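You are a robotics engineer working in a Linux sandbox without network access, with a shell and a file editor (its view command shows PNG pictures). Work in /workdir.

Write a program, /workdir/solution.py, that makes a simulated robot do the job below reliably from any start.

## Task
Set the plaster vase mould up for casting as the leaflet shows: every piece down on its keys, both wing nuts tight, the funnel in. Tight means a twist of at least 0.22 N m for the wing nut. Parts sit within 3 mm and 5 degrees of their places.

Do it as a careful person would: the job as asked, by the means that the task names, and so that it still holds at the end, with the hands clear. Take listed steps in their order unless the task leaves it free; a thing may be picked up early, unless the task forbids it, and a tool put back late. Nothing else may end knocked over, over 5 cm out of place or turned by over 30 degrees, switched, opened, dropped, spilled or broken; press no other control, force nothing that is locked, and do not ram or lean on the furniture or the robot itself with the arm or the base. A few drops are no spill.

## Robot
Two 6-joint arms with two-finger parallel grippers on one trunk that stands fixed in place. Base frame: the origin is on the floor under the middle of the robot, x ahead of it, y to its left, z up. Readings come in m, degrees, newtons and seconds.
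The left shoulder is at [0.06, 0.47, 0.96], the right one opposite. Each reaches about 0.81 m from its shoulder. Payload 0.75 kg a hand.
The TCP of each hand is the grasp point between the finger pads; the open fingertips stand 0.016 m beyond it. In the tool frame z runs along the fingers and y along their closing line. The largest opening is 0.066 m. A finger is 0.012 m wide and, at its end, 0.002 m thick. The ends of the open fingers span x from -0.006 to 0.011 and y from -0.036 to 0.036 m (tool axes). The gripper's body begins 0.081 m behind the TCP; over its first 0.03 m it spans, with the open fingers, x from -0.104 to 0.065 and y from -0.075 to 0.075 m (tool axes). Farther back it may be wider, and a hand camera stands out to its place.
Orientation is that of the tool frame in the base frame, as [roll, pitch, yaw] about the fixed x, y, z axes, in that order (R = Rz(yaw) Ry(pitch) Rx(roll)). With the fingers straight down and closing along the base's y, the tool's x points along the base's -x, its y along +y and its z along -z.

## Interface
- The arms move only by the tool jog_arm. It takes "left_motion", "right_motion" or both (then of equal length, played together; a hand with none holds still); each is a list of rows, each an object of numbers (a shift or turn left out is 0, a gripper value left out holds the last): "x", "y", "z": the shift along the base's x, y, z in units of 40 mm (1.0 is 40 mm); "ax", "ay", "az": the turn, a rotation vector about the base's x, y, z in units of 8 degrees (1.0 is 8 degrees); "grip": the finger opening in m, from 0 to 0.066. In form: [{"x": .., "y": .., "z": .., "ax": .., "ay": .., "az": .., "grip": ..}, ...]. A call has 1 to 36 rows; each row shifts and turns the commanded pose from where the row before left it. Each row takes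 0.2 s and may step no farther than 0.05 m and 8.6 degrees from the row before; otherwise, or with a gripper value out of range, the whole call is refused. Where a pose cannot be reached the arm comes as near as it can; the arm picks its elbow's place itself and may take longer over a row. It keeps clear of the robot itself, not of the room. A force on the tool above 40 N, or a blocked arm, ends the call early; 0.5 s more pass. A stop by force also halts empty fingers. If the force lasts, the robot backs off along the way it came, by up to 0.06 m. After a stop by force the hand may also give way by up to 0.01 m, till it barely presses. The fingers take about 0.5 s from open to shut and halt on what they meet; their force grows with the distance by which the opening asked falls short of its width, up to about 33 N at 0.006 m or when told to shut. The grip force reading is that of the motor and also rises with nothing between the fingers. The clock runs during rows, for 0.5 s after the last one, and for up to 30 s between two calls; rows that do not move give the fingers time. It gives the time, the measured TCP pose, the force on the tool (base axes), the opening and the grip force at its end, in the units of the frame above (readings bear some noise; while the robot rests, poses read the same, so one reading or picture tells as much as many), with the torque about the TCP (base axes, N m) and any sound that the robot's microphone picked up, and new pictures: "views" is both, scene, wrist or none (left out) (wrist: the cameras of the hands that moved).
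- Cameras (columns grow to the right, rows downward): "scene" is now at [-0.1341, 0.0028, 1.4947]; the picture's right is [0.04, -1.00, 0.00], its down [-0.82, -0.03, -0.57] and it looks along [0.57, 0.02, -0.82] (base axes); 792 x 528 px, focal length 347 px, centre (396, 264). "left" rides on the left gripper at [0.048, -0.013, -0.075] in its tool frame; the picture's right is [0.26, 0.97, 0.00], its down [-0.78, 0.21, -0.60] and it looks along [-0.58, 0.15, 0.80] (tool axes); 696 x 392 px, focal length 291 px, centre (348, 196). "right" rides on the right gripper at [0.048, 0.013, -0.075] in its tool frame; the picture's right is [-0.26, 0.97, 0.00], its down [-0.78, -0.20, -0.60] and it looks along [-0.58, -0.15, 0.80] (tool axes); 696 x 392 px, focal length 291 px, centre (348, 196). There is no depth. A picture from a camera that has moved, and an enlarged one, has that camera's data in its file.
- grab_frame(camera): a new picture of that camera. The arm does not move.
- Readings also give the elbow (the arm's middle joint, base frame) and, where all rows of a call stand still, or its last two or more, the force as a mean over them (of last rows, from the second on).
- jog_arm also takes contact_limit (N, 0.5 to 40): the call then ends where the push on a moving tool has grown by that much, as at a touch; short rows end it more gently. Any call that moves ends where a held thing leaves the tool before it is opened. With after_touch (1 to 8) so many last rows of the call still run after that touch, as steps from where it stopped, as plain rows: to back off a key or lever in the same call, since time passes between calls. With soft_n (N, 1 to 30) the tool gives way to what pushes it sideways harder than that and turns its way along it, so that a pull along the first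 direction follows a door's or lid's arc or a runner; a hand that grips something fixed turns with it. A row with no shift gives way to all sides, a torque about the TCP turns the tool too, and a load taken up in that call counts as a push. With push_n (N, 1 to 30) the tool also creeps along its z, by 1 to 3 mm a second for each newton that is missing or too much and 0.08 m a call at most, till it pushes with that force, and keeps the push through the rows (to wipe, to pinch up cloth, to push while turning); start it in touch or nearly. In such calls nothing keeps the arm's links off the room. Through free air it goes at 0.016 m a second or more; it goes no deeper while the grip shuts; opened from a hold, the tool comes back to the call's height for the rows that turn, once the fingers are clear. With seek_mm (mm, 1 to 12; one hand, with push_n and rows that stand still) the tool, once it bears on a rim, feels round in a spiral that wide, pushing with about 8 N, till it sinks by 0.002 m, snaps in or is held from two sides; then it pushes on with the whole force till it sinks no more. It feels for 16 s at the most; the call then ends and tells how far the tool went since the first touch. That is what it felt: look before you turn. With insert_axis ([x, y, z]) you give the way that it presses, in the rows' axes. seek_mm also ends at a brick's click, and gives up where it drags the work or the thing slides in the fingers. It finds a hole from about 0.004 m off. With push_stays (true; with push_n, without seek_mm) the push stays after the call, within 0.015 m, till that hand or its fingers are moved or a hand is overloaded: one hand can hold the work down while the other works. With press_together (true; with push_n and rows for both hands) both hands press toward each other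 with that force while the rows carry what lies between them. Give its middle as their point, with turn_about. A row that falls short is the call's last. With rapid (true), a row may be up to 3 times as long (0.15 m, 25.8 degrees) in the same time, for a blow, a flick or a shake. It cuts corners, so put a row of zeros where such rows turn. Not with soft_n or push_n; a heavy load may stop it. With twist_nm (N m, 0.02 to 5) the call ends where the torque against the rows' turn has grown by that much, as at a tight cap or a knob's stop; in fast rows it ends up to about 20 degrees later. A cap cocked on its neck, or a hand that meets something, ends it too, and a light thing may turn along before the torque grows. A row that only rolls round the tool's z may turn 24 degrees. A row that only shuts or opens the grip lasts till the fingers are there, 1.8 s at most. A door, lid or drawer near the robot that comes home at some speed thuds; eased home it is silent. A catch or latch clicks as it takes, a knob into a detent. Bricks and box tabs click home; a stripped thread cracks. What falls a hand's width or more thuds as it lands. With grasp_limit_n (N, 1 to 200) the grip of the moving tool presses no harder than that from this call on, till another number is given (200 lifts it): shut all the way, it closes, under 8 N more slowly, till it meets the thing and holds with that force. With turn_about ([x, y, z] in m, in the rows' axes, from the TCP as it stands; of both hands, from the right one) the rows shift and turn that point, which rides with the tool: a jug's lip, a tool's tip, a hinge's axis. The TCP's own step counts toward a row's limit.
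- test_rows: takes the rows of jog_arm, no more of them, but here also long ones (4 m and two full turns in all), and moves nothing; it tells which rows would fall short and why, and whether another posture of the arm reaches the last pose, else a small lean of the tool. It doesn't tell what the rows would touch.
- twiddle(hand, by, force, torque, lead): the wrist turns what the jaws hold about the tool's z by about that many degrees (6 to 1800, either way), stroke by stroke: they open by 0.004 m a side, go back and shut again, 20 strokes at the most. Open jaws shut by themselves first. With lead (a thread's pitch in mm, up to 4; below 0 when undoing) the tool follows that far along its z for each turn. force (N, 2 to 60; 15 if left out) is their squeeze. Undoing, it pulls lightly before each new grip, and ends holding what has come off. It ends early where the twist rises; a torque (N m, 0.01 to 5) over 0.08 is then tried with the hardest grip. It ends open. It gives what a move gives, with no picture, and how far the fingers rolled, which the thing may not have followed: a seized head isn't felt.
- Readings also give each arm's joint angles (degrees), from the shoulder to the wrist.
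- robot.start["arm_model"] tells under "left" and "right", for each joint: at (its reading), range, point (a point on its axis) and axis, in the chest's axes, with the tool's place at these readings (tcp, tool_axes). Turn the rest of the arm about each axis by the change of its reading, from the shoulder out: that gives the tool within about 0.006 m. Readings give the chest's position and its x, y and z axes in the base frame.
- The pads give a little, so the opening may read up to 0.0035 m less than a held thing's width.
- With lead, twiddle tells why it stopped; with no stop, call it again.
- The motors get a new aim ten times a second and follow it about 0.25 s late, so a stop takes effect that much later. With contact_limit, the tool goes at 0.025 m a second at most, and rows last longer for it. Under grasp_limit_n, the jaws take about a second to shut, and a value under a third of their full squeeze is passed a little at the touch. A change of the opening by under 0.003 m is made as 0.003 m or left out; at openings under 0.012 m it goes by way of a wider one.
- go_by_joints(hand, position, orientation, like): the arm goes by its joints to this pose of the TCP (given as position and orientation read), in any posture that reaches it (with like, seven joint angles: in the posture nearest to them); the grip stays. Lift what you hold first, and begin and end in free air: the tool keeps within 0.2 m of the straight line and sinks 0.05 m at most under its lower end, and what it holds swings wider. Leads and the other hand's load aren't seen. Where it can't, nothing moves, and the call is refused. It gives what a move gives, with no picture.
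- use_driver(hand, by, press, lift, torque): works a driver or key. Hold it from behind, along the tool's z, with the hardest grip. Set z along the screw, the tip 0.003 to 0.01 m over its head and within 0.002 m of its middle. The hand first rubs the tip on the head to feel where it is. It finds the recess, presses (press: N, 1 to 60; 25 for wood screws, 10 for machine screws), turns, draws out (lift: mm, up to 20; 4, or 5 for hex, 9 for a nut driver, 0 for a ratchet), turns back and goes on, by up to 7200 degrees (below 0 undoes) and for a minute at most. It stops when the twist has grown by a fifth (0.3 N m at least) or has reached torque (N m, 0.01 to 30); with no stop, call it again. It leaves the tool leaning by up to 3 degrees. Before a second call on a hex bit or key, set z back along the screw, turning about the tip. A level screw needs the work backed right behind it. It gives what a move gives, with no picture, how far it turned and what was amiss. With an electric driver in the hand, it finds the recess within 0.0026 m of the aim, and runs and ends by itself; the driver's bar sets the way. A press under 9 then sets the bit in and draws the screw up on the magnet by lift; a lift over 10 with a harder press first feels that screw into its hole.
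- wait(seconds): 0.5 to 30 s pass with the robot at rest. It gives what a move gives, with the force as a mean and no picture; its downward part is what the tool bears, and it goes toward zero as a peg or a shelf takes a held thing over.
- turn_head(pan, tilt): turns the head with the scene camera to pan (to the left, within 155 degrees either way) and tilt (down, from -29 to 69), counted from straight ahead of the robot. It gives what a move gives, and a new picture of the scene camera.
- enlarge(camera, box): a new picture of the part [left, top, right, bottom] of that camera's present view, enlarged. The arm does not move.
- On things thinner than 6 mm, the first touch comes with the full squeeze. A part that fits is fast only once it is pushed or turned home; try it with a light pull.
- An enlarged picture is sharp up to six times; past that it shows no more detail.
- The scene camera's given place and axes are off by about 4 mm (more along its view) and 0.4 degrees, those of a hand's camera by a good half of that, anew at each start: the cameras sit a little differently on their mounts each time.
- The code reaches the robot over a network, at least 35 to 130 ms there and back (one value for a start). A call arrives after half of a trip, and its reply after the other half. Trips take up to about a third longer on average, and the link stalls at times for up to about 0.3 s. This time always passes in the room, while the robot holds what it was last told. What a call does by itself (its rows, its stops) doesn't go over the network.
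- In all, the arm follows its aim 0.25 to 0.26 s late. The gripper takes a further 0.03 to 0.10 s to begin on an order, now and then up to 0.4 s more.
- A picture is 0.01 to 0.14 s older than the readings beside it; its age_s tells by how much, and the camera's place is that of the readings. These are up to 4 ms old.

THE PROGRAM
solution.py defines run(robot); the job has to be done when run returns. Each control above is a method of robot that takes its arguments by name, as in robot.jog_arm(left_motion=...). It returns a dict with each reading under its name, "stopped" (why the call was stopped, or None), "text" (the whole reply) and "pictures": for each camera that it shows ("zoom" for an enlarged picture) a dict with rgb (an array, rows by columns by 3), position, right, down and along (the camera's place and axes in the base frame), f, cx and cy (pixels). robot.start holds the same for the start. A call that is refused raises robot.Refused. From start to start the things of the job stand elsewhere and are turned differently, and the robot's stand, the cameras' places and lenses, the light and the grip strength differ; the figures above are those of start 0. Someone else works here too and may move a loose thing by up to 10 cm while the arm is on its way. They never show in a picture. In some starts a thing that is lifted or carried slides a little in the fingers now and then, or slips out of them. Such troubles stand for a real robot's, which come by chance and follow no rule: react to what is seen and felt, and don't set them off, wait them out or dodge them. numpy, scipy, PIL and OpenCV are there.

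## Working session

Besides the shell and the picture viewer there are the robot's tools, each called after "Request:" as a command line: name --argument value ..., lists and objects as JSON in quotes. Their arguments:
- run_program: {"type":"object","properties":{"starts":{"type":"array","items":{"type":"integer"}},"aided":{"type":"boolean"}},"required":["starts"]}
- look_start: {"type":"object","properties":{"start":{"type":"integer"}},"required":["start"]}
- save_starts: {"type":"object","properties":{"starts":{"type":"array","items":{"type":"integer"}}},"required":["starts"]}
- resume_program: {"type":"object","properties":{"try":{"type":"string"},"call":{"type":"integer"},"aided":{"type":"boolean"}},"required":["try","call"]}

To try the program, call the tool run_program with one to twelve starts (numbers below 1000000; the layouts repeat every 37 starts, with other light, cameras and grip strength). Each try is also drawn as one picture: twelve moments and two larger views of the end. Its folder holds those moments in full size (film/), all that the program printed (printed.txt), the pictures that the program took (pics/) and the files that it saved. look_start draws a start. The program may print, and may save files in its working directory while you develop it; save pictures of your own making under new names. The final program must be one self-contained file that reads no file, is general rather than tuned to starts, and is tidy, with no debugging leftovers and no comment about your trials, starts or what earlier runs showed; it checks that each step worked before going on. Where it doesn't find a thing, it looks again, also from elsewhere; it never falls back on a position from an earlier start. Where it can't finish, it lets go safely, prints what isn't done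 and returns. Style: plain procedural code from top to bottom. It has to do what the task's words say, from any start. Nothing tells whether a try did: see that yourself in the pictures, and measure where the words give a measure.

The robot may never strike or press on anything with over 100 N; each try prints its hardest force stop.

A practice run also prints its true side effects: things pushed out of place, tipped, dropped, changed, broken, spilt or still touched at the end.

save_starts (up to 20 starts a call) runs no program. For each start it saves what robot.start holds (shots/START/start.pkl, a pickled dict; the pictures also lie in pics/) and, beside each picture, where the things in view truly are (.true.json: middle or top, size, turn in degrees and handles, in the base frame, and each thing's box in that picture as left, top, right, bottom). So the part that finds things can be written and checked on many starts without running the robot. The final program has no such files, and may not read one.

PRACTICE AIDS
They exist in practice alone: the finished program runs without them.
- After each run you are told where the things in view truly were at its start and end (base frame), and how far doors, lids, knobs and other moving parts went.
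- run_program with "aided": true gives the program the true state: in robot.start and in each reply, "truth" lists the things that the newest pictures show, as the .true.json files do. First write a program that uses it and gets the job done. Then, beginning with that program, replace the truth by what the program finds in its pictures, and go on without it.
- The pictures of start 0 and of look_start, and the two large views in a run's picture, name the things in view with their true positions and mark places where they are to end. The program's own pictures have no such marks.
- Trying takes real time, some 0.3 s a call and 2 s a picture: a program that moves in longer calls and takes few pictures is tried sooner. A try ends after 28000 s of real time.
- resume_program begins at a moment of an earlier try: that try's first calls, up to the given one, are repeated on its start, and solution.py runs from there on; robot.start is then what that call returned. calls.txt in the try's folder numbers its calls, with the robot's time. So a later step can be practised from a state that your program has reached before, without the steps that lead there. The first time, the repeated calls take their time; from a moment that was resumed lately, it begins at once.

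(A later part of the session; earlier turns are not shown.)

Request:
run_program --starts '[12,13,14,15,16,17,18,19,20,21,22,23]' --aided false

```text
start 12: the program ran to its end; ended at 578 s after 362 calls; force stops 0; side effects: none; picture: runs/027_start12/film.png
truly, at the start (base frame, m): mould clamp base middle [0.516, 0.118, 0.834], turned -89.0 degrees; white mould foot middle [0.36, 0.38, 0.772], turned -79.0 degrees; blue mould half middle [0.474, 0.297, 0.781], turned -89.0 degrees; blue mould half middle [0.573, 0.398, 0.781], turned 1.0 degrees; pink mould half middle [0.574, 0.298, 0.781], turned 91.0 degrees; pink mould half middle [0.473, 0.397, 0.781], turned 1.0 degrees; yellow mould top middle [0.589, -0.182, 0.768], turned 71.0 degrees; wooden clamp bar middle [0.39, 0.1, 0.766], turned -86.0 degrees; green slip funnel middle [0.453, -0.091, 0.786], turned 58.0 degrees; wing nut middle [0.611, 0.134, 0.77], turned -174.0 degrees; wing nut middle [0.309, -0.2, 0.76], turned 120.0 degrees; mould ware board middle [0.476, 0.117, 0.763], turned -89.0 degrees
truly, at the end (base frame, m): mould clamp base middle [0.386, 0.127, 0.834], turned -89.0 degrees; white mould foot middle [0.387, 0.126, 0.786], turned -89.0 degrees; blue mould half middle [0.387, 0.099, 0.813], turned -89.0 degrees; blue mould half middle [0.386, 0.155, 0.813], turned 91.0 degrees; pink mould half middle [0.387, 0.099, 0.849], turned -89.0 degrees; pink mould half middle [0.386, 0.155, 0.849], turned 91.0 degrees; yellow mould top middle [0.386, 0.127, 0.872], turned 91.0 degrees; wooden clamp bar middle [0.385, 0.127, 0.886], turned -89.0 degrees; green slip funnel middle [0.452, -0.091, 0.786], turned 58.0 degrees; wing nut middle [0.611,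 0.134, 0.77], turned -174.0 degrees; wing nut middle [0.309, -0.2, 0.76], turned 120.0 degrees; mould ware board middle [0.476, 0.117, 0.763], turned -89.0 degrees
Not done: nut1, nut2, funnel.
setbacks 14 rounds 23 t 552.4

start 13: the program ran to its end; ended at 1829 s after 1072 calls; force stops 0; side effects: none; picture: runs/027_start13/film.png
truly, at the start (base frame, m): mould clamp base middle [0.526, -0.023, 0.834], turned -90.0 degrees; white mould foot middle [0.387, 0.178, 0.772], turned -90.0 degrees; blue mould half middle [0.487, 0.157, 0.781], turned -90.0 degrees; blue mould half middle [0.587, 0.257, 0.781], turned 0.0 degrees; pink mould half middle [0.587, 0.157, 0.781], turned 90.0 degrees; pink mould half middle [0.487, 0.257, 0.781], turned 0.0 degrees; yellow mould top middle [0.542, -0.312, 0.768], turned -11.0 degrees; wooden clamp bar middle [0.386, -0.022, 0.766], turned -90.0 degrees; green slip funnel middle [0.393, -0.37, 0.786], turned 27.0 degrees; wing nut middle [0.437, -0.156, 0.77], turned 120.0 degrees; wing nut middle [0.447, -0.282, 0.77], turned -52.0 degrees; mould ware board middle [0.486, -0.023, 0.763], turned -90.0 degrees; mould leaflet middle [0.781, 0.004, 0.883], turned -85.0 degrees
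truly, at the end (base frame, m): mould clamp base middle [0.391, -0.014, 0.834], turned -89.0 degrees; white mould foot middle [0.391, -0.014, 0.786], turned -89.0 degrees; blue mould half middle [0.393, -0.042, 0.813], turned -89.0 degrees; blue mould half middle [0.391, 0.015, 0.813], turned 91.0 degrees; pink mould half middle [0.392, 0.015, 0.849], turned 91.0 degrees; pink mould half middle [0.394, -0.041, 0.849], turned -89.0 degrees; yellow mould top middle [0.393, -0.013, 0.872], turned 92.0 degrees; wooden clamp bar middle [0.392, -0.013, 0.886], turned -89.0 degrees; green slip funnel middle [0.393, -0.013, 0.894], turned 125.0 degrees; wing nut middle [0.389, 0.062, 0.902], turned 88.0 degrees; wing nut middle [0.393, -0.09, 0.902], turned 54.0 degrees
The mould is set up.
setbacks 2 rounds 27 t 1828.2

start 14: the program ran to its end; ended at 497 s after 331 calls; force stops 0; side effects: none; picture: runs/027_start14/film.png
truly, at the start (base frame, m): mould clamp base middle [0.58, -0.02, 0.834], turned -90.0 degrees; white mould foot middle [0.44, 0.18, 0.772], turned -90.0 degrees; blue mould half middle [0.54, 0.16, 0.781], turned -90.0 degrees; blue mould half middle [0.64, 0.26, 0.781], turned 0.0 degrees; pink mould half middle [0.64, 0.16, 0.781], turned 90.0 degrees; pink mould half middle [0.54, 0.26, 0.781], turned 0.0 degrees; yellow mould top middle [0.626, -0.307, 0.768], turned 80.0 degrees; wooden clamp bar middle [0.393, -0.082, 0.766], turned -91.0 degrees; green slip funnel middle [0.516, -0.246, 0.786], turned 135.0 degrees; wing nut middle [0.643, -0.203, 0.77], turned -110.0 degrees; wing nut middle [0.523, -0.177, 0.77], turned 76.0 degrees; mould ware board middle [0.54, -0.02, 0.763], turned -90.0 degrees
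truly, at the end (base frame, m): mould clamp base middle [0.423, 0.015, 0.834], turned -89.0 degrees; white mould foot middle [0.424, 0.015, 0.786], turned -89.0 degrees; blue mould half middle [0.425, -0.013, 0.813], turned -89.0 degrees; blue mould half middle [0.423, 0.043, 0.813], turned 92.0 degrees; pink mould half middle [0.64, 0.16, 0.781], turned 90.0 degrees; pink mould half middle [0.54, 0.26, 0.781], turned 0.0 degrees; yellow mould top middle [0.626, -0.307, 0.768], turned 80.0 degrees; wooden clamp bar middle [0.419, -0.218, 0.766], turned -90.0 degrees; green slip funnel middle [0.516, -0.246, 0.786], turned 135.0 degrees; wing nut middle [0.643, -0.203, 0.77], turned -110.0 degrees; wing nut middle [0.521, -0.339, 0.77], turned 45.0 degrees
Not done: pink1, pink2, top, bar, nut1, nut2, funnel.
setbacks 14 rounds 22 t 488.2

start 15: the program ran to its end; ended at 1827 s after 951 calls; force stops 0; side effects: md funnel on the floor; picture: runs/027_start15/film.png
truly, at the start (base frame, m): mould clamp base middle [0.521, 0.074, 0.834], turned -91.0 degrees; white mould foot middle [0.339, 0.246, 0.772], turned 88.0 degrees; blue mould half middle [0.484, 0.255, 0.781], turned -91.0 degrees; blue mould half middle [0.586, 0.353, 0.781], turned -1.0 degrees; pink mould half middle [0.584, 0.254, 0.781], turned 89.0 degrees; pink mould half middle [0.486, 0.355, 0.781], turned -1.0 degrees; yellow mould top middle [0.321, -0.238, 0.768], turned -89.0 degrees; wooden clamp bar middle [0.381, 0.077, 0.766], turned -91.0 degrees; green slip funnel middle [0.357, -0.054, 0.786], turned -178.0 degrees; wing nut middle [0.492, -0.187, 0.77], turned -114.0 degrees; wing nut middle [0.439, -0.047, 0.77], turned 87.0 degrees; mould ware board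 middle [0.481, 0.075, 0.763], turned -91.0 degrees
truly, at the end (base frame, m): mould clamp base middle [0.386, 0.119, 0.834], turned -91.0 degrees; white mould foot middle [0.387, 0.119, 0.786], turned -91.0 degrees; blue mould half middle [0.387, 0.091, 0.813], turned -91.0 degrees; blue mould half middle [0.388, 0.146, 0.813], turned 89.0 degrees; pink mould half middle [0.386, 0.091, 0.849], turned -91.0 degrees; pink mould half middle [0.387, 0.147, 0.849], turned 89.0 degrees; yellow mould top middle [0.386, 0.119, 0.872], turned -91.0 degrees; wooden clamp bar middle [0.386, 0.118, 0.886], turned -91.0 degrees; wing nut middle [0.385, 0.043, 0.902], turned -112.0 degrees; wing nut middle [0.388, 0.195, 0.902], turned 90.0 degrees
Not done: funnel.
setbacks 14 rounds 32 t 1827.3

start 16: the program ran to its end; ended at 1527 s after 722 calls; force stops 0; side effects: none; picture: runs/027_start16/film.png
truly, at the start (base frame, m): mould clamp base middle [0.48, 0.03, 0.834], turned -90.0 degrees; white mould foot middle [0.305, 0.304, 0.772], turned 4.0 degrees; blue mould half middle [0.44, 0.21, 0.781], turned -90.0 degrees; blue mould half middle [0.54, 0.31, 0.781], turned 0.0 degrees; pink mould half middle [0.54, 0.21, 0.781], turned 90.0 degrees; pink mould half middle [0.44, 0.31, 0.781], turned 0.0 degrees; yellow mould top middle [0.601, -0.245, 0.768], turned 173.0 degrees; wooden clamp bar middle [0.34, 0.03, 0.766], turned -90.0 degrees; green slip funnel middle [0.336, -0.118, 0.786], turned -120.0 degrees; wing nut middle [0.263, -0.054, 0.76], turned -80.0 degrees; wing nut middle [0.42, -0.235, 0.77], turned -111.0 degrees; mould ware board middle [0.44, 0.03, 0.763], turned -90.0 degrees; mould leaflet middle [0.738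, 0.049, 0.883], turned -88.0 degrees
truly, at the end (base frame, m): mould clamp base middle [0.427, 0.017, 0.834], turned -90.0 degrees; white mould foot middle [0.427, 0.017, 0.786], turned -90.0 degrees; blue mould half middle [0.428, -0.012, 0.813], turned -90.0 degrees; blue mould half middle [0.427, 0.045, 0.813], turned 89.0 degrees; pink mould half middle [0.427, -0.011, 0.849], turned -92.0 degrees; pink mould half middle [0.426, 0.046, 0.849], turned 89.0 degrees; yellow mould top middle [0.601, -0.245, 0.768], turned 173.0 degrees; wooden clamp bar middle [0.319, 0.11, 0.766], turned -90.0 degrees; green slip funnel middle [0.336, -0.118, 0.786], turned -120.0 degrees; wing nut middle [0.263, -0.054, 0.76], turned -80.0 degrees; wing nut middle [0.42, -0.235, 0.77], turned -111.0 degrees
Not done: top, bar, nut1, nut2, funnel.
setbacks 14 rounds 21 t 1527.3

start 17: the program ran to its end; ended at 1286 s after 739 calls; force stops 0; side effects: none; picture: runs/027_start17/film.png
truly, at the start (base frame, m): mould clamp base middle [0.516, 0.0, 0.834], turned -90.0 degrees; white mould foot middle [0.352, 0.177, 0.772], turned 58.0 degrees; blue mould half middle [0.476, 0.179, 0.781], turned -90.0 degrees; blue mould half middle [0.576, 0.279, 0.781], turned 0.0 degrees; pink mould half middle [0.576, 0.18, 0.781], turned 90.0 degrees; pink mould half middle [0.476, 0.28, 0.781], turned 0.0 degrees; yellow mould top middle [0.474, -0.319, 0.768], turned -112.0 degrees; wooden clamp bar middle [0.361, -0.052, 0.766], turned -69.0 degrees; green slip funnel middle [0.374, -0.281, 0.786], turned 59.0 degrees; wing nut middle [0.571, -0.252, 0.77], turned -19.0 degrees; wing nut middle [0.581, -0.208, 0.77], turned 6.0 degrees; mould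 ware board middle [0.476, 0.0, 0.763], turned -90.0 degrees
truly, at the end (base frame, m): mould clamp base middle [0.374, 0.001, 0.834], turned -92.0 degrees; white mould foot middle [0.374, 0.001, 0.786], turned 88.0 degrees; blue mould half middle [0.374, -0.027, 0.813], turned -92.0 degrees; blue mould half middle [0.376, 0.029, 0.813], turned 89.0 degrees; pink mould half middle [0.376, 0.029, 0.849], turned 89.0 degrees; pink mould half middle [0.374, -0.027, 0.849], turned -92.0 degrees; yellow mould top middle [0.375, 0.002, 0.872], turned -92.0 degrees; wooden clamp bar middle [0.375, 0.002, 0.886], turned 88.0 degrees; green slip funnel middle [0.375, 0.002, 0.894], turned 51.0 degrees; wing nut middle [0.372, -0.075, 0.902], turned -4.0 degrees; wing nut middle [0.376, 0.077, 0.902], turned 15.0 degrees
The mould is set up.
setbacks 0 rounds 17 t 1285.6

start 18: the program ran to its end; ended at 1279 s after 709 calls; force stops 0; side effects: none; picture: runs/027_start18/film.png
truly, at the start (base frame, m): mould clamp base middle [0.464, 0.045, 0.834], turned -90.0 degrees; white mould foot middle [0.296, 0.344, 0.772], turned -2.0 degrees; blue mould half middle [0.425, 0.225, 0.781], turned -90.0 degrees; blue mould half middle [0.525, 0.325, 0.781], turned 0.0 degrees; pink mould half middle [0.525, 0.225, 0.781], turned 90.0 degrees; pink mould half middle [0.425, 0.325, 0.781], turned 0.0 degrees; yellow mould top middle [0.514, -0.238, 0.768], turned 126.0 degrees; wooden clamp bar middle [0.324, 0.045, 0.766], turned -90.0 degrees; green slip funnel middle [0.265, -0.171, 0.786], turned 150.0 degrees; wing nut middle [0.41, -0.252, 0.77], turned 61.0 degrees; wing nut middle [0.416, -0.095, 0.77], turned -113.0 degrees; mould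 ware board middle [0.424, 0.045, 0.763], turned -90.0 degrees
truly, at the end (base frame, m): mould clamp base middle [0.381, 0.04, 0.834], turned -89.0 degrees; white mould foot middle [0.381, 0.039, 0.786], turned -89.0 degrees; blue mould half middle [0.381, 0.011, 0.813], turned -89.0 degrees; blue mould half middle [0.38, 0.068, 0.813], turned 91.0 degrees; pink mould half middle [0.381, 0.011, 0.849], turned -89.0 degrees; pink mould half middle [0.38, 0.068, 0.849], turned 90.0 degrees; yellow mould top middle [0.381, 0.04, 0.872], turned -89.0 degrees; wooden clamp bar middle [0.38, 0.04, 0.886], turned -89.0 degrees; green slip funnel middle [0.38, 0.04, 0.894], turned 159.0 degrees; wing nut middle [0.382, -0.036, 0.902], turned 97.0 degrees; wing nut middle [0.379, 0.116, 0.902], turned -164.0 degrees
The mould is set up.
setbacks 1 rounds 17 t 1278.1

start 19: the program ran to its end; ended at 1387 s after 789 calls; force stops 0; side effects: none; picture: runs/027_start19/film.png
truly, at the start (base frame, m): mould clamp base middle [0.523, 0.059, 0.834], turned -90.0 degrees; white mould foot middle [0.377, 0.331, 0.772], turned -95.0 degrees; blue mould half middle [0.481, 0.239, 0.781], turned -90.0 degrees; blue mould half middle [0.58, 0.34, 0.781], turned 0.0 degrees; pink mould half middle [0.581, 0.24, 0.781], turned 90.0 degrees; pink mould half middle [0.48, 0.339, 0.781], turned 0.0 degrees; yellow mould top middle [0.376, -0.182, 0.768], turned 78.0 degrees; wooden clamp bar middle [0.358, 0.058, 0.766], turned -61.0 degrees; green slip funnel middle [0.545, -0.244, 0.786], turned 84.0 degrees; wing nut middle [0.391, -0.066, 0.77], turned 142.0 degrees; wing nut middle [0.386, -0.274, 0.77], turned 19.0 degrees; mould ware board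 middle [0.483, 0.059, 0.763], turned -90.0 degrees
truly, at the end (base frame, m): mould clamp base middle [0.393, 0.053, 0.834], turned -87.0 degrees; white mould foot middle [0.392, 0.052, 0.786], turned -87.0 degrees; blue mould half middle [0.393, 0.025, 0.813], turned -87.0 degrees; blue mould half middle [0.391, 0.081, 0.813], turned 92.0 degrees; pink mould half middle [0.392, 0.025, 0.849], turned -87.0 degrees; pink mould half middle [0.39, 0.081, 0.849], turned 93.0 degrees; yellow mould top middle [0.391, 0.052, 0.872], turned 93.0 degrees; wooden clamp bar middle [0.392, 0.053, 0.886], turned -87.0 degrees; green slip funnel middle [0.391, 0.053, 0.894], turned 106.0 degrees; wing nut middle [0.389, 0.129, 0.902], turned 165.0 degrees; wing nut middle [0.397, -0.023, 0.902], turned 120.0 degrees
The mould is set up.
setbacks 3 rounds 20 t 1386.8

start 20: the program ran to its end; ended at 1343 s after 737 calls; force stops 0; side effects: none; picture: runs/027_start20/film.png
truly, at the start (base frame, m): mould clamp base middle [0.523, 0.066, 0.834], turned -90.0 degrees; white mould foot middle [0.363, 0.356, 0.772], turned 157.0 degrees; blue mould half middle [0.482, 0.246, 0.781], turned -90.0 degrees; blue mould half middle [0.582, 0.347, 0.781], turned 0.0 degrees; pink mould half middle [0.582, 0.247, 0.781], turned 90.0 degrees; pink mould half middle [0.482, 0.346, 0.781], turned 0.0 degrees; yellow mould top middle [0.567, -0.19, 0.768], turned 101.0 degrees; wooden clamp bar middle [0.383, 0.066, 0.766], turned -90.0 degrees; green slip funnel middle [0.42, -0.082, 0.786], turned 80.0 degrees; wing nut middle [0.33, -0.16, 0.77], turned 54.0 degrees; wing nut middle [0.324, -0.079, 0.77], turned 141.0 degrees; mould ware board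 middle [0.483, 0.066, 0.763], turned -90.0 degrees
truly, at the end (base frame, m): mould clamp base middle [0.379, 0.104, 0.834], turned -90.0 degrees; white mould foot middle [0.38, 0.103, 0.786], turned 90.0 degrees; blue mould half middle [0.38, 0.076, 0.813], turned -90.0 degrees; blue mould half middle [0.38, 0.132, 0.813], turned 90.0 degrees; pink mould half middle [0.379, 0.076, 0.849], turned -90.0 degrees; pink mould half middle [0.379, 0.132, 0.849], turned 90.0 degrees; yellow mould top middle [0.378, 0.105, 0.872], turned 90.0 degrees; wooden clamp bar middle [0.378, 0.104, 0.886], turned -90.0 degrees; green slip funnel middle [0.378, 0.104, 0.894], turned 76.0 degrees; wing nut middle [0.379, 0.028, 0.902], turned 115.0 degrees; wing nut middle [0.379, 0.18, 0.902], turned 113.0 degrees
The mould is set up.
setbacks 0 rounds 18 t 1342.7

start 21: the program ran to its end; ended at 958 s after 559 calls; force stops 0; side effects: none; picture: runs/027_start21/film.png
truly, at the start (base frame, m): mould clamp base middle [0.53, 0.13, 0.834], turned -90.0 degrees; white mould foot middle [0.339, 0.404, 0.772], turned -104.0 degrees; blue mould half middle [0.49, 0.31, 0.781], turned -90.0 degrees; blue mould half middle [0.59, 0.41, 0.781], turned 0.0 degrees; pink mould half middle [0.59, 0.31, 0.781], turned 90.0 degrees; pink mould half middle [0.49, 0.41, 0.781], turned 0.0 degrees; yellow mould top middle [0.589, -0.164, 0.768], turned 76.0 degrees; wooden clamp bar middle [0.38, 0.125, 0.766], turned -132.0 degrees; green slip funnel middle [0.592, -0.033, 0.786], turned 127.0 degrees; wing nut middle [0.482, -0.185, 0.77], turned -113.0 degrees; wing nut middle [0.308, -0.176, 0.76], turned 75.0 degrees; mould ware board middle [0.49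, 0.13, 0.763], turned -90.0 degrees
truly, at the end (base frame, m): mould clamp base middle [0.399, 0.045, 0.834], turned -92.0 degrees; white mould foot middle [0.399, 0.045, 0.786], turned 88.0 degrees; blue mould half middle [0.399, 0.016, 0.813], turned -92.0 degrees; blue mould half middle [0.4, 0.073, 0.813], turned 88.0 degrees; pink mould half middle [0.398, 0.017, 0.849], turned -92.0 degrees; pink mould half middle [0.4, 0.073, 0.849], turned 88.0 degrees; yellow mould top middle [0.399, 0.045, 0.872], turned 88.0 degrees; wooden clamp bar middle [0.398, 0.045, 0.886], turned -92.0 degrees; green slip funnel middle [0.592, -0.033, 0.786], turned 127.0 degrees; wing nut middle [0.397, -0.031, 0.903], turned -179.0 degrees; wing nut middle [0.398, 0.102, 0.902], turned 25.0 degrees; mould ware board middle [0.49, 0.13, 0.763], turned -90.0 degrees
Not done: nut2, nut1, funnel.
setbacks 14 rounds 27 t 933.6

start 22: the program ran to its end; ended at 1291 s after 659 calls; force stops 0; side effects: none; picture: runs/027_start22/film.png
truly, at the start (base frame, m): mould clamp base middle [0.527, 0.052, 0.834], turned -90.0 degrees; white mould foot middle [0.386, 0.251, 0.772], turned -90.0 degrees; blue mould half middle [0.486, 0.232, 0.781], turned -90.0 degrees; blue mould half middle [0.586, 0.332, 0.781], turned 0.0 degrees; pink mould half middle [0.586, 0.232, 0.781], turned 90.0 degrees; pink mould half middle [0.486, 0.332, 0.781], turned 0.0 degrees; yellow mould top middle [0.582, -0.173, 0.768], turned 146.0 degrees; wooden clamp bar middle [0.403, -0.034, 0.766], turned -97.0 degrees; green slip funnel middle [0.331, -0.245, 0.786], turned -44.0 degrees; wing nut middle [0.415, -0.256, 0.77], turned -33.0 degrees; wing nut middle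 [0.315, -0.126, 0.762], turned 30.0 degrees; mould ware board middle [0.487, 0.052, 0.763], turned -90.0 degrees
truly, at the end (base frame, m): mould clamp base middle [0.406, 0.047, 0.834], turned -90.0 degrees; white mould foot middle [0.406, 0.047, 0.786], turned -90.0 degrees; blue mould half middle [0.407, 0.019, 0.813], turned -90.0 degrees; blue mould half middle [0.407, 0.076, 0.813], turned 90.0 degrees; pink mould half middle [0.407, 0.02, 0.849], turned -90.0 degrees; pink mould half middle [0.407, 0.076, 0.849], turned 90.0 degrees; yellow mould top middle [0.408, 0.048, 0.872], turned -90.0 degrees; wooden clamp bar middle [0.405, 0.048, 0.886], turned -90.0 degrees; green slip funnel middle [0.331, -0.245, 0.786], turned -44.0 degrees; wing nut middle [0.407, -0.029, 0.903], turned 4.0 degrees; wing nut middle [0.314, -0.126, 0.762], turned 31.0 degrees
Not done: nut2, nut1, funnel.
setbacks 14 rounds 25 t 1290.8

start 23: the program ran to its end; ended at 524 s after 337 calls; force stops 0; side effects: none; picture: runs/027_start23/film.png
truly, at the start (base frame, m): mould clamp base middle [0.53, -0.07, 0.834], turned -90.0 degrees; white mould foot middle [0.362, 0.146, 0.772], turned 90.0 degrees; blue mould half middle [0.49, 0.11, 0.781], turned -90.0 degrees; blue mould half middle [0.59, 0.21, 0.781], turned 0.0 degrees; pink mould half middle [0.59, 0.11, 0.781], turned 90.0 degrees; pink mould half middle [0.49, 0.21, 0.781], turned 0.0 degrees; yellow mould top middle [0.529, -0.38, 0.768], turned -115.0 degrees; wooden clamp bar middle [0.343, -0.045, 0.766], turned 71.0 degrees; green slip funnel middle [0.347, -0.179, 0.786], turned -99.0 degrees; wing nut middle [0.595, -0.262, 0.77], turned 38.0 degrees; wing nut middle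 [0.448, -0.384, 0.77], turned -102.0 degrees; mould ware board middle [0.49, -0.07, 0.763], turned -90.0 degrees
truly, at the end (base frame, m): mould clamp base middle [0.401, -0.005, 0.834], turned -89.0 degrees; white mould foot middle [0.401, -0.005, 0.786], turned 91.0 degrees; blue mould half middle [0.4, 0.023, 0.813], turned 91.0 degrees; blue mould half middle [0.402, -0.034, 0.813], turned -89.0 degrees; pink mould half middle [0.59, 0.11, 0.781], turned 90.0 degrees; pink mould half middle [0.4, 0.024, 0.849], turned 91.0 degrees; yellow mould top middle [0.529, -0.38, 0.768], turned -115.0 degrees; wooden clamp bar middle [0.37, -0.354, 0.766], turned 90.0 degrees; green slip funnel middle [0.347, -0.179, 0.786], turned -99.0 degrees; wing nut middle [0.595, -0.262, 0.77], turned 38.0 degrees; wing nut middle [0.448, -0.384, 0.77], turned -102.0 degrees
Not done: pink2, top, bar, nut1, nut2, funnel.
setbacks 14 rounds 22 t 513.0
```

```bash
cd /workdir/dev; cat ev.sh v.sh; for s in 12 14 23; do echo "=== $s"; ./ev.sh 027_start$s | cut -c1-170 | tail -32; done
```

```text
#!/bin/bash
# ev.sh run: events only
W=200 ./v.sh $1 | grep -E "SETBACK|FERRY|SLIDE|SOUND|STOPPED|LOST|PUT|gone${X:+|$X}" | sed -E 's/; the commanded pose is now the measured one \[\]//; s/hand out of reach, approached as far as the arm can//' | cut -c1-${C:-130}
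#!/bin/bash
# v.sh rundir [from-line]: compact debug view
grep -v '  search' /workdir/runs/$1/dbg.txt | cut -c1-${W:-150} | awk '/^ *\[o/{printf " %s",$1;next}{printf "\n%s",$0}' | sed -E 's/ +/ /g; s/\[ /[/g; s/ \]/]/g' | tail -n +${2:-1}; echo
=== 12
FERRY bar left 1.0 [0.355 -0.082] [0. -0. 1.] 50.4
SLIDE [0.38 0.13] 90 (array([0.38, 0.13]), 90) 119.9
SETBACK 1 nut1 552.4
SETBACK 2 nut1 552.4
SETBACK 3 nut1 552.4
SETBACK 4 nut1 552.4
SETBACK 5 nut1 552.4
SETBACK 6 nut1 552.4
SETBACK 7 nut1 552.4
SETBACK 8 nut1 552.4
SETBACK 9 nut1 552.4
SETBACK 10 nut1 552.4
SETBACK 11 nut1 552.4
SETBACK 12 nut1 552.4
SETBACK 13 nut1 552.4
SETBACK 14 nut1 552.4
=== 14
FERRY foot left 0.0 [0.447 0.243] [0. 0. 1.] 49.9
FERRY bar right 0.0 [0.427 -0.217] [0. 0. 1.] 109.5
FERRY blue2 left 0.4 [0.626 0.323] [-0. -0. 1.] 153.9
FERRY nut1 right 1.0 [0.528 -0.337] [-0. 0. 1.] 202.4
SLIDE [0.43 0.02] 90 (array([0.43, 0.02]), 90) 254.5
SETBACK 1 pink1 488.2
SETBACK 2 pink1 488.2
SETBACK 3 pink1 488.2
SETBACK 4 pink1 488.2
SETBACK 5 pink1 488.2
SETBACK 6 pink1 488.2
SETBACK 7 pink1 488.2
SETBACK 8 pink1 488.2
SETBACK 9 pink1 488.2
SETBACK 10 pink1 488.2
SETBACK 11 pink1 488.2
SETBACK 12 pink1 488.2
SETBACK 13 pink1 488.2
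SETBACK 14 pink1 488.2
=== 23
FERRY foot left 0.0 [0.39 0.209] [0. 0. 1.] 65.3
FERRY blue1 left 0.3 [0.489 0.29] [-0. -0. 1.] 128.6
FERRY bar right 0.0 [0.373 -0.351] [0. 0. 1.] 174.2
SLIDE [0.4 0.] 90 (array([0.4, 0.]), 90) 225.9
SETBACK 1 pink2 513.0
SETBACK 2 pink2 513.0
SETBACK 3 pink2 513.0
SETBACK 4 pink2 513.0
SETBACK 5 pink2 513.0
SETBACK 6 pink2 513.0
SETBACK 7 pink2 513.0
SETBACK 8 pink2 513.0
SETBACK 9 pink2 513.0
SETBACK 10 pink2 513.0
SETBACK 11 pink2 513.0
SETBACK 12 pink2 513.0
SETBACK 13 pink2 513.0
SETBACK 14 pink2 513.0
```

```bash
cd /workdir/dev; cat p1_shapes.py p4_find.py
```

```text
# ---------------------------------------------------------------- shapes (drawn in mm)
# An edge sample is a row: point, tangent, the normals of its two faces, 1 if it is a hollow edge.

def line(a, b, face1, face2, step=2.0):
    a, b = np.array(a, float), np.array(b, float)
    count = max(2, round(size(b - a) / step))
    points = a + np.outer((np.arange(count) + 0.5) / count, b - a)
    rest = np.r_[(b - a) / size(b - a), face1, face2, 0]
    return np.c_[points * MM, np.tile(rest, (count, 1))]


def arc(x, y, z, radius, face=1, wall=1, slope=0.0, hollow=0, span=360, step=2.0):
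    """A level circle between a flat face (up or down) and a wall (outward or inward)."""
    count = max(8, round(np.radians(span) * radius / step))
    a = np.radians(span) * ((np.arange(count) + 0.5) / count - 0.5)
    c, s, o = np.cos(a), np.sin(a), np.zeros(count)
    return np.c_[(x + radius * c) * MM, (y + radius * s) * MM, o + z * MM, -s, c, o,
                 o, o, o + face, wall * c, wall * s, o + slope, o + hollow]


def block(length, width, height, notch=(0, 0)):
    """Edges of a block; notch gives the radii of a cavity in its -x face, below and above."""
    a, b, edges = length / 2, width / 2, []
    for z, face, radius in ((0, -Z, notch[0]), (height, Z, notch[1])):
        edges.append(line((a, -b, z), (a, b, z), face, X))
        for s in (-1, 1):
            edges.append(line((-a, s * b, z), (a, s * b, z), face, s * Y))
            edges.append(line((-a, s * radius, z), (-a, s * b, z), face, -X))
    for sx, sy in itertools.product((-1, 1), repeat=2):
        edges.append(line((sx * a, sy * b, 0), (sx * a, sy * b, height), sx * X, sy * Y))
    return edges


def box(xs, ys, zs):
    return np.array(list(itertools.product(xs, ys, zs)), float)


def drum(x, y, z0, r0, z1, r1):
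    a = np.radians(np.arange(0, 360, 45))
    return np.vstack([np.c_[x + r * np.cos(a), y + r * np.sin(a), 0 * a + z]
                      for z, r in ((z0, r0), (z1, r1))])


def solid(corners):
    """The planes of the convex body round these corners."""
    planes = ConvexHull(np.array(corners, float) * MM).equations
    return planes[np.unique(planes.round(6), axis=0, return_index=True)[1]]


def shape(dims, edges, solids, cones=(), keys=(), period=180, tint=(0, 0, 0)):
    """cones are x, y, z0, r0, z1, r1; keys stand on the top face; period is the symmetry."""
    edges, cones, top = list(edges), list(cones), dims[2]
    for x, y in keys:
        edges += [arc(x, y, top + KEY_HEIGHT, KEY_TIP, slope=0.37),
                  arc(x, y, top, KEY_ROOT, slope=0.37, hollow=1)]
        cones.append((x, y, top, KEY_ROOT, top + KEY_HEIGHT, KEY_TIP))
    edges = np.vstack(edges)
    face = box(*(np.linspace(-0.4, 0.4, int(d / 12) + 2) * d for d in dims[:2]), [top]) * MM
    walls = [drum(x, y, z, r, z, r)[:8:2] * MM for x, y, z0, r0, z1, r1 in cones
             for z, r in np.linspace((z0, r0), (z1, r1), int((z1 - z0) / 6) + 2)]
    return {"dims": np.array(dims) * MM, "edges": edges, "period": period, "tint": np.array(tint),
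            "cones": np.array(cones, float).reshape(-1, 6) * MM, "solids": [solid(s) for s in solids],
            "corners": np.vstack(solids) * MM, "face": face, "skin": np.vstack([edges[::3, :3], face] + walls)}


def slab(dims, extra=(), notch=(0, 0), solids=(), **more):
    body = box((-dims[0] / 2, dims[0] / 2), (-dims[1] / 2, dims[1] / 2), (0, dims[2]))
    return shape(dims, block(*dims, notch) + list(extra), [body] + list(solids), **more)


def half(notch, keys, sockets, tint):
    holes = [arc(-28, 0, 36, notch[1], wall=-1, span=180), arc(-28, 0, 0, notch[0], face=-1, wall=-1, span=180)]
    holes += [arc(x, y, 0, SOCKET, face=-1, wall=-1) for x, y in sockets]
    return slab((56, 56, 36), holes, notch, keys=keys, period=360, tint=tint)


def wing_nut():
    edges = [arc(0, 0, HUB_TOP, 8.55, step=0.8), arc(0, 0, HUB_TOP, 4.4, wall=-1, step=0.5),
             arc(0, 0, 0, 9, face=-1, step=1.2)]
    solids = [drum(0, 0, 0, 8.8, HUB_TOP - 0.3, 8.8)]
    for s in (-1, 1):
        rim = [np.array([s * r, 0, z])
               for r, z in ((9, 2.3), (14, 3), (20, 14), (19, 19.9), (14, 19.9), (8.8, 11.4))]
        faces = [s * np.cross(b - a, Y) / size(b - a) * -1 for a, b in zip(rim, rim[1:])]
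        for k, face in enumerate(faces):
            edges += [line(rim[k] + 1.9 * side, rim[k + 1] + 1.9 * side, face, side, 1.0)
                      for side in (Y, -Y)]
            if k:
                edges.append(line(rim[k] - 1.6 * Y, rim[k] + 1.6 * Y, faces[k - 1], face, 1.0))
        solids.append([p + 1.9 * side for p in rim for side in (Y, -Y)])
    return shape((40, 18, 20), edges, solids, [(0, 0, 0.5, 9, HUB_TOP - 0.5, 9)])


def funnel():
    edges = [arc(0, 0, 52, 25, step=1.5), arc(0, 0, 52, 23, wall=-1, slope=0.6, step=1.5),
             arc(0, 0, 0, 7.2, face=-1, slope=-0.6, step=1.0), arc(0, 0, SPOUT, 13.3, face=-1, slope=-0.6)]
    return shape((50, 50, 52), edges,
                 [np.vstack([drum(0, 0, SPOUT, 13.3, 42, 25), drum(0, 0, 43, 25, 51.7, 25)]),
                  drum(0, 0, 3, 8.5, SPOUT, 8.5)],
                 [(0, 0, 3, 8.55, SPOUT, 8.55), (0, 0, SPOUT, 13.3, 42, 25), (0, 0, 42, 25, 52, 25)],
                 period=1, tint=(-1, 2, -1))


@functools.lru_cache
def gripper(opening):
    """The fingers' edges, and the bodies of fingers, rail, wrist and cameras, in the tool frame."""
    edges, solids = [], []
    for s in (-1, 1):
        mirror, out = np.array([1, s, 1]), np.array([0, opening / MM / 2, 0])
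        a, b, c, d, e = ((np.array(p) + out) * mirror for p in FINGER_EDGES)
        edges += [line(a, (b[0], a[1], a[2]), -s * Y, Z, 0.5), line(a, c, -s * Y, -X), line(d, e, s * Y, X)]
        solids.append((np.vstack([box((-2, 10), (-0.5, 4), [16.5]), box((-27, 25), (5, 30), [-45]),
                                  box((-30, 30), (7, 32), [-68])]) + out) * mirror)
    solids += [box((-26, 26), (-77, 77), (-108, -78)), box((-40, 35), (-30, 30), (-230, -95)),
               box((44, 65), (-23, 23), (-97, -73)),
               np.vstack([box([-104], (-23, 23), [-94]), box([-60], (-23, 23), [-112]),
                          box((-115, -40), (-23, 23), [-135]), box([-115], (-23, 23), [-115])])]
    return shape((0, 0, 0), edges, solids)


KEY_ROOT, KEY_TIP, KEY_HEIGHT, SOCKET = 5.45, 3.55, 5.6, 6.2
ROD_X, ROD_TOP, HUB_TOP, SPOUT = 76, 148, 10.9, 24
FINGER_EDGES = [(-0.6, -0.6, 15), (7.5, -0.6, 15), (-13.9, 3.1, -22), (8.7, 2.8, 15), (16.4, 17.9, -22)]
SHAPES = {
    "base": shape((200, 110, 14),
                  block(199.8, 109.3, 13.7) + [arc(x, 0, ROD_TOP, 3.05, slope=1, step=0.7) for x in (-ROD_X, ROD_X)],
                  [box((-99.9, 99.9), (-54.6, 54.6), (0, 13.7))]
                  + [drum(x, 0, 14, 3.7, ROD_TOP - 1, 3.7) for x in (-ROD_X, ROD_X)],
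                  cones=[(x, 0, low, r, high, r) for x in (-ROD_X, ROD_X)
                         for low, high, r in ((16, 116, 3.7), (120, ROD_TOP - 2, 3.95))],
                  keys=[(-40, 0), (40, 0)]),
    "foot": slab((112, 56, 18), keys=itertools.product((-45, 45), (-17, 17))),
    "blue": half((12, 19.8), [(3, -18), (3, 18)], [(17, -17), (17, 17)], (-1, 0, 1)),
    "pink": half((20, 9.4), [(17, -9.5), (17, 9.5)], [(3, -18), (3, 18)], (2, -1, -1)),
    "top": slab((112, 56, 16), [arc(0, 0, 16, 9.5, wall=-1, step=1)], tint=(1, 1, -2)),
    "bar": slab((184, 36, 12), [arc(x, 0, 12, r, wall=-1, step=1)
                                for x, r in ((-ROD_X, 4.9), (0, 9.5), (ROD_X, 4.9))]),
    "nut": wing_nut(),
    "funnel": funnel(),
    "board": slab((800, 320, 10), [arc(200, 0, 26, 15, step=1), arc(200, 0, 26, 8, wall=-1, step=1)],
                  solids=[drum(200, 0, 10, 15, 25.7, 15)], cones=[(200, 0, 10, 15, 26, 15)], period=360),
}

PARTS = ["foot", "blue1", "blue2", "pink1", "pink2", "top", "bar", "nut1", "nut2", "funnel"]
FORMS = {name: SHAPES[name.rstrip("12")] for name in PARTS + ["base", "board"]}
TABLE, BOARD = 0.75, 0.76


# ---------------------------------------------------------------- finding things

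LEVEL = (6, 6, 0.002, 0.002, 0.002, 6)  # the slack of a thing that stands on a level top
SIDES = [(0, 90, 0), (0, -90, 0), (90, 0, 0), (-90, 0, 0)]
FALLS = {"funnel": [(0, 67.1, 0)], "blue": SIDES + [(0, 180, 0)], "pink": SIDES + [(0, -172.5, 0)]}
UPRIGHT = np.eye(4)


def kind_of(name):
    return name.rstrip("12")


def lying(name):
    """The poses in which a part that has fallen over may lie at the origin."""
    rests = []
    for turn in FALLS.get(kind_of(name), []):
        points = carry(pose(turn=turn), FORMS[name]["skin"])
        rests.append(pose(-np.r_[(points.min(axis=0) + points.max(axis=0))[:2] / 2, points[:, 2].min()], turn))
    return rests


def overhead(view, poses, centre, extent, cell):
    """A patch of the table as the same camera would show it if it looked straight down."""
    camera = poses[view["rig"]] @ view["mount"]
    down = pose(camera[:3, 3])
    down[:3, :3] = np.array([-Y, -X, -Z]).T
    columns, rows = np.meshgrid(np.arange(int(extent[1] / cell)), np.arange(int(extent[0] / cell)))
    corner = np.array(centre) + np.array(extent) / 2
    points = np.dstack([corner[0] - cell * rows, corner[1] - cell * columns, 0 * rows + BOARD])
    coarse = cell * view["f"] / size(np.r_[centre, BOARD] - camera[:3, 3])
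    rgb = sample(cv2.GaussianBlur(view["rgb"], (0, 0), 0.4 * coarse), project(view, camera, points)[0])
    return {"rig": view["rig"], "mount": inv(poses[view["rig"]]) @ down, "maps": edge_maps(rgb), "rgb": rgb,
            "f": (camera[2, 3] - BOARD) / cell, "centre": (corner - camera[:2, 3])[::-1] / cell,
            "middle": np.array(centre), "cell": cell}


def guesses_by_edges(patch, poses, name, rest, count):
    """The best (score, pose) guesses for a thing that rests in a given way anywhere in an overhead patch."""
    form, (rows, columns) = FORMS[name], patch["rgb"].shape[:2]
    floor, level = TABLE if name == "board" else BOARD, np.abs(rest[2, :3]) @ form["dims"]
    maps = np.array([cv2.GaussianBlur(m, (0, 0), 1.0) for m in patch["maps"]])
    step = np.degrees(3 * patch["cell"] / (form["dims"][0] / 2))
    yaws = np.linspace(0, form["period"], int(form["period"] / step) + 2)[:-1]
    low, high, scores = (-(columns // 2), -(rows // 2)), (columns // 2, rows // 2), []
    for yaw in yaws:
        trial = {patch["rig"]: poses[patch["rig"]], name: flat(*patch["middle"], floor, yaw) @ rest}
        own, pixels, normals, _ = visible_edges(patch, trial, name, FORMS)
        high_up = np.flatnonzero(np.abs(carry(rest, own)[:, 2] - level) < 0.021)
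        few = high_up[np.linspace(0, len(high_up) - 1, min(len(high_up), 90)).astype(int)]
        scores.append(votes(maps, pixels[few], normals[few], low, high))
    height = (poses[patch["rig"]] @ patch["mount"])[2, 3] - floor - level
    return [(value, flat(*(patch["middle"] - (np.array([v, u]) + low[::-1]) * height / patch["f"]), floor,
                         yaws[np.argmax([score[v, u] for score in scores])] + flip) @ rest)
            for value, u, v in peaks(np.max(scores, axis=0), count, 5) for flip in (0, 180)[:1 + toppled(rest)]]


def guesses_by_tint(patch, poses, name, rest, count):
    """(Score, pose) guesses for a thing that rests in a given way where an overhead patch has most of its tint."""
    tint = cv2.GaussianBlur(patch["rgb"] @ np.float32(FORMS[name]["tint"]), (0, 0), 0.015 / patch["cell"])
    eye = (poses[patch["rig"]] @ patch["mount"])[:3, 3]
    return [(value, flat(*eye[:2] - ((u, v) - patch["centre"])[::-1] * (eye[2] - BOARD - level) / patch["f"], BOARD, yaw)
             @ rest) for value, u, v in peaks(tint, 3, int(0.05 / patch["cell"]))
            for level in (0.02, 0.026, 0.032) for yaw in np.arange(0, 360, 1080 / count)]


def corners_of(name, T):
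    return carry(T, FORMS[name]["corners"])


def floor_of(name, T):
    return carry(T, FORMS[name]["skin"])[:, 2].min()


def footprint(name, T, margin=0.0):
    middle, sides, yaw = cv2.minAreaRect(np.float32(corners_of(name, T)[:, :2] / MM))
    return middle, tuple(np.array(sides) + 2 * margin / MM), yaw


def overlap(one, two):
    return cv2.rotatedRectangleIntersection(one, two)[0] != cv2.INTERSECT_NONE


def over_board(board, point, margin=0.0):
    return bool(np.all(np.abs(carry(inv(board), point)[:2]) < FORMS["board"]["dims"][:2] / 2 - margin))


def tint_fits(view, poses, name):
    form, camera = FORMS[name], poses[view["rig"]] @ view["mount"]
    colour = sample(view["rgb"], project(view, camera, carry(poses[name], form["face"]))[0][None])[0].mean(axis=0)
    return colour @ form["tint"] >= 0.5 * size(colour - colour.mean()) * size(form["tint"])


def enough(name, T=UPRIGHT):
    """The share of a thing's edges that a picture has to bear out."""
    return 0.58 if name == "funnel" else 0.84 if toppled(T) else 0.72


def on_mould(poses, name):
    return name in PARTS and name in poses and floor_of(name, poses[name]) > BOARD + 0.008


def placed(poses, name, T):
    """The poses with this thing at T; the base takes along what is on it."""
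    if name != "base" or name not in poses:
        return poses | {name: T}
    T = T @ flat(0, 0, 0, 180 * (abs(wrap(yaw_of(T) - yaw_of(poses[name]))) > 90))
    return poses | {part: T @ inv(poses[name]) @ poses[part] for part in PARTS if on_mould(poses, part)} | {name: T}


def check_guess(view, poses, name, guess):
    """Fits a thing from a guess; gives the share of its edges that the view bears out, and its pose.
    The share is None where the view shows too little of the place."""
    trial, eye = placed(poses, name, guess), (poses[view["rig"]] @ view["mount"])[:3, 3]
    (share, count), = fit([(view, name)], trial, FORMS, {name: (trial[name], LEVEL)}, (2.5, 1.5, 0.9, 0.6))
    middle = carry(trial[name], FORMS[name]["dims"] * Z / 2)
    if name != "board" and abs(floor_of(name, guess) - BOARD) < 0.004 and not over_board(poses["board"], middle, -0.002):
        lower = nudged(trial[name], (middle - eye) * (TABLE - BOARD) / (middle - eye)[2])
        return check_guess(view, poses, name, lower)
    if count < 0.3 * len(outline(FORMS[name], carry(inv(guess), eye))[0]):
        return None, guess
    return share * (1 if tint_fits(view, trial, name) else 0.7), trial[name]


def leaflet_frame(board):
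    """The middle of the board's far edge, with x pointing away; the leaflet stands behind it."""
    return flat(*board[:2, 3], TABLE, wrap(yaw_of(board) + 90, 180)) @ pose((FORMS["board"]["dims"][1] / 2, 0, 0))


def search(patches, poses, name, rest=UPRIGHT):
    """Looks in (view, patch) pairs for a thing that rests in a given way, where nothing else is known to be.
    Gives the best share of its edges that is borne out, and the pose."""
    guess, count = guesses_by_edges, 16 if kind_of(name) == "nut" else 6
    if name == "funnel" and toppled(rest):
        guess, count = guesses_by_tint, 72
    guesses = [(value, T, view) for view, patch in patches for value, T in guess(patch, poses, name, rest, count)]
    taken = [footprint(other, poses[other], -0.007) for other in ["base"] + PARTS
             if other in poses and other != name and not on_mould(poses, other)]
    checks = []
    for _, T, view in sorted(guesses, key=lambda guess: -guess[0]):
        behind = carry(inv(leaflet_frame(poses["board"])), T[:3, 3]) if "board" in poses else np.zeros(3)
        if (behind[0] < 0.06 or abs(behind[1]) > 0.3) and len(checks) < count and \
                not any(overlap(footprint(name, T, -0.005), place) for place in taken):
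            checks.append(check_guess(view, poses, name, T))
    share, T = max(checks, key=lambda check: check[0] or 0.0, default=(None, None))
    dbg("  search", name, share and round(share, 2), T is not None and (T[:3, 3].round(3), round(yaw_of(T))))  # DBG
    return (share, T) if share else (0.0, rest)


def find_missing(poses, missing, looks):
    """Searches (view, middle of a patch) pairs for the missing things; gives those that it doesn't find."""
    patches, left = {}, []
    for name in missing:
        cell = 0.001 if name.startswith("nut") else 0.0018
        if cell not in patches:
            patches[cell] = [(view, overhead(view, poses, middle, (0.5, 0.5), cell)) for view, middle in looks]
        share, T = search(patches[cell], poses, name)
        if share < enough(name) + 0.13:
            fallen = [search(patches[cell], poses, name, rest) for rest in lying(name)]
            share, T = max([(share, T)] + fallen, key=lambda found: found[0] - 0.08 * toppled(found[1]))
        if share > enough(name, T):
            poses.update(placed(poses, name, T))
        else:
            left.append(name)
    return left
```

```bash
cd /workdir/runs; ls -ld --time-style=full-iso 027_start*/film.png | cut -c30-; ls -l --time-style=full-iso ../solution.py; for s in 12 14 23 16 21 22 15; do echo "=== $s"; grep "^CALL" 027_start$s/dbg.txt | uniq -f2 | cut -c1-100 | tail -5; done
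```

```text
749 1970-01-01 00:00:00.000000000 +0000 027_start12/film.png
249 1970-01-01 00:00:00.000000000 +0000 027_start13/film.png
075 1970-01-01 00:00:00.000000000 +0000 027_start14/film.png
446 1970-01-01 00:00:00.000000000 +0000 027_start15/film.png
779 1970-01-01 00:00:00.000000000 +0000 027_start16/film.png
083 1970-01-01 00:00:00.000000000 +0000 027_start17/film.png
387 1970-01-01 00:00:00.000000000 +0000 027_start18/film.png
898 1970-01-01 00:00:00.000000000 +0000 027_start19/film.png
704 1970-01-01 00:00:00.000000000 +0000 027_start20/film.png
524 1970-01-01 00:00:00.000000000 +0000 027_start21/film.png
740 1970-01-01 00:00:00.000000000 +0000 027_start22/film.png
827 1970-01-01 00:00:00.000000000 +0000 027_start23/film.png
-rw-r--r-- 1 agent agent 104268 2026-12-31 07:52:24.466561471 +0000 ../solution.py
=== 12
CALL 176 ['pink1'] missing [] 345.2
CALL 208 ['pink2'] missing [] 398.7
CALL 242 ['top'] missing [] 449.2
CALL 274 ['bar'] missing [] 501.3
CALL 306 ['nut1'] missing [] 552.4
=== 14
CALL 143 ['foot'] missing [] 254.5
CALL 174 ['foot'] missing [] 322.3
CALL 206 ['blue1'] missing [] 378.2
CALL 239 ['blue2'] missing [] 431.6
CALL 275 ['pink1'] missing [] 488.2
=== 23
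CALL 146 ['foot'] missing [] 290.8
CALL 179 ['blue1'] missing [] 349.1
CALL 212 ['blue2'] missing [] 405.1
CALL 250 ['pink1'] missing [] 462.9
CALL 281 ['pink2'] missing [] 513.0
=== 16
CALL 623 ['top'] missing [] 1312.4
CALL 652 ['top'] missing ['top'] 1380.5
CALL 676 ['top'] missing ['top'] 1430.8
CALL 700 ['top'] missing ['top'] 1480.9
CALL 722 ['top'] missing [] 1527.3
=== 21
CALL 314 ['bar'] missing [] 571.9
CALL 347 ['nut1'] missing [] 622.7
CALL 378 ['nut1'] missing [] 673.8
CALL 471 ['nut2'] missing [] 869.6
CALL 503 ['nut2'] missing [] 933.6
=== 22
CALL 608 ['nut2'] missing [] 1176.2
CALL 619 ['nut2'] missing [] 1199.4
CALL 630 ['nut2'] missing [] 1226.8
CALL 648 ['nut2'] missing [] 1264.3
CALL 659 ['nut2'] missing [] 1290.8
=== 15
CALL 911 ['funnel'] missing [] 1747.7
CALL 921 ['funnel'] missing [] 1767.7
CALL 931 ['funnel'] missing [] 1787.7
CALL 941 ['funnel'] missing [] 1807.5
CALL 951 ['funnel'] missing [] 1827.3
```

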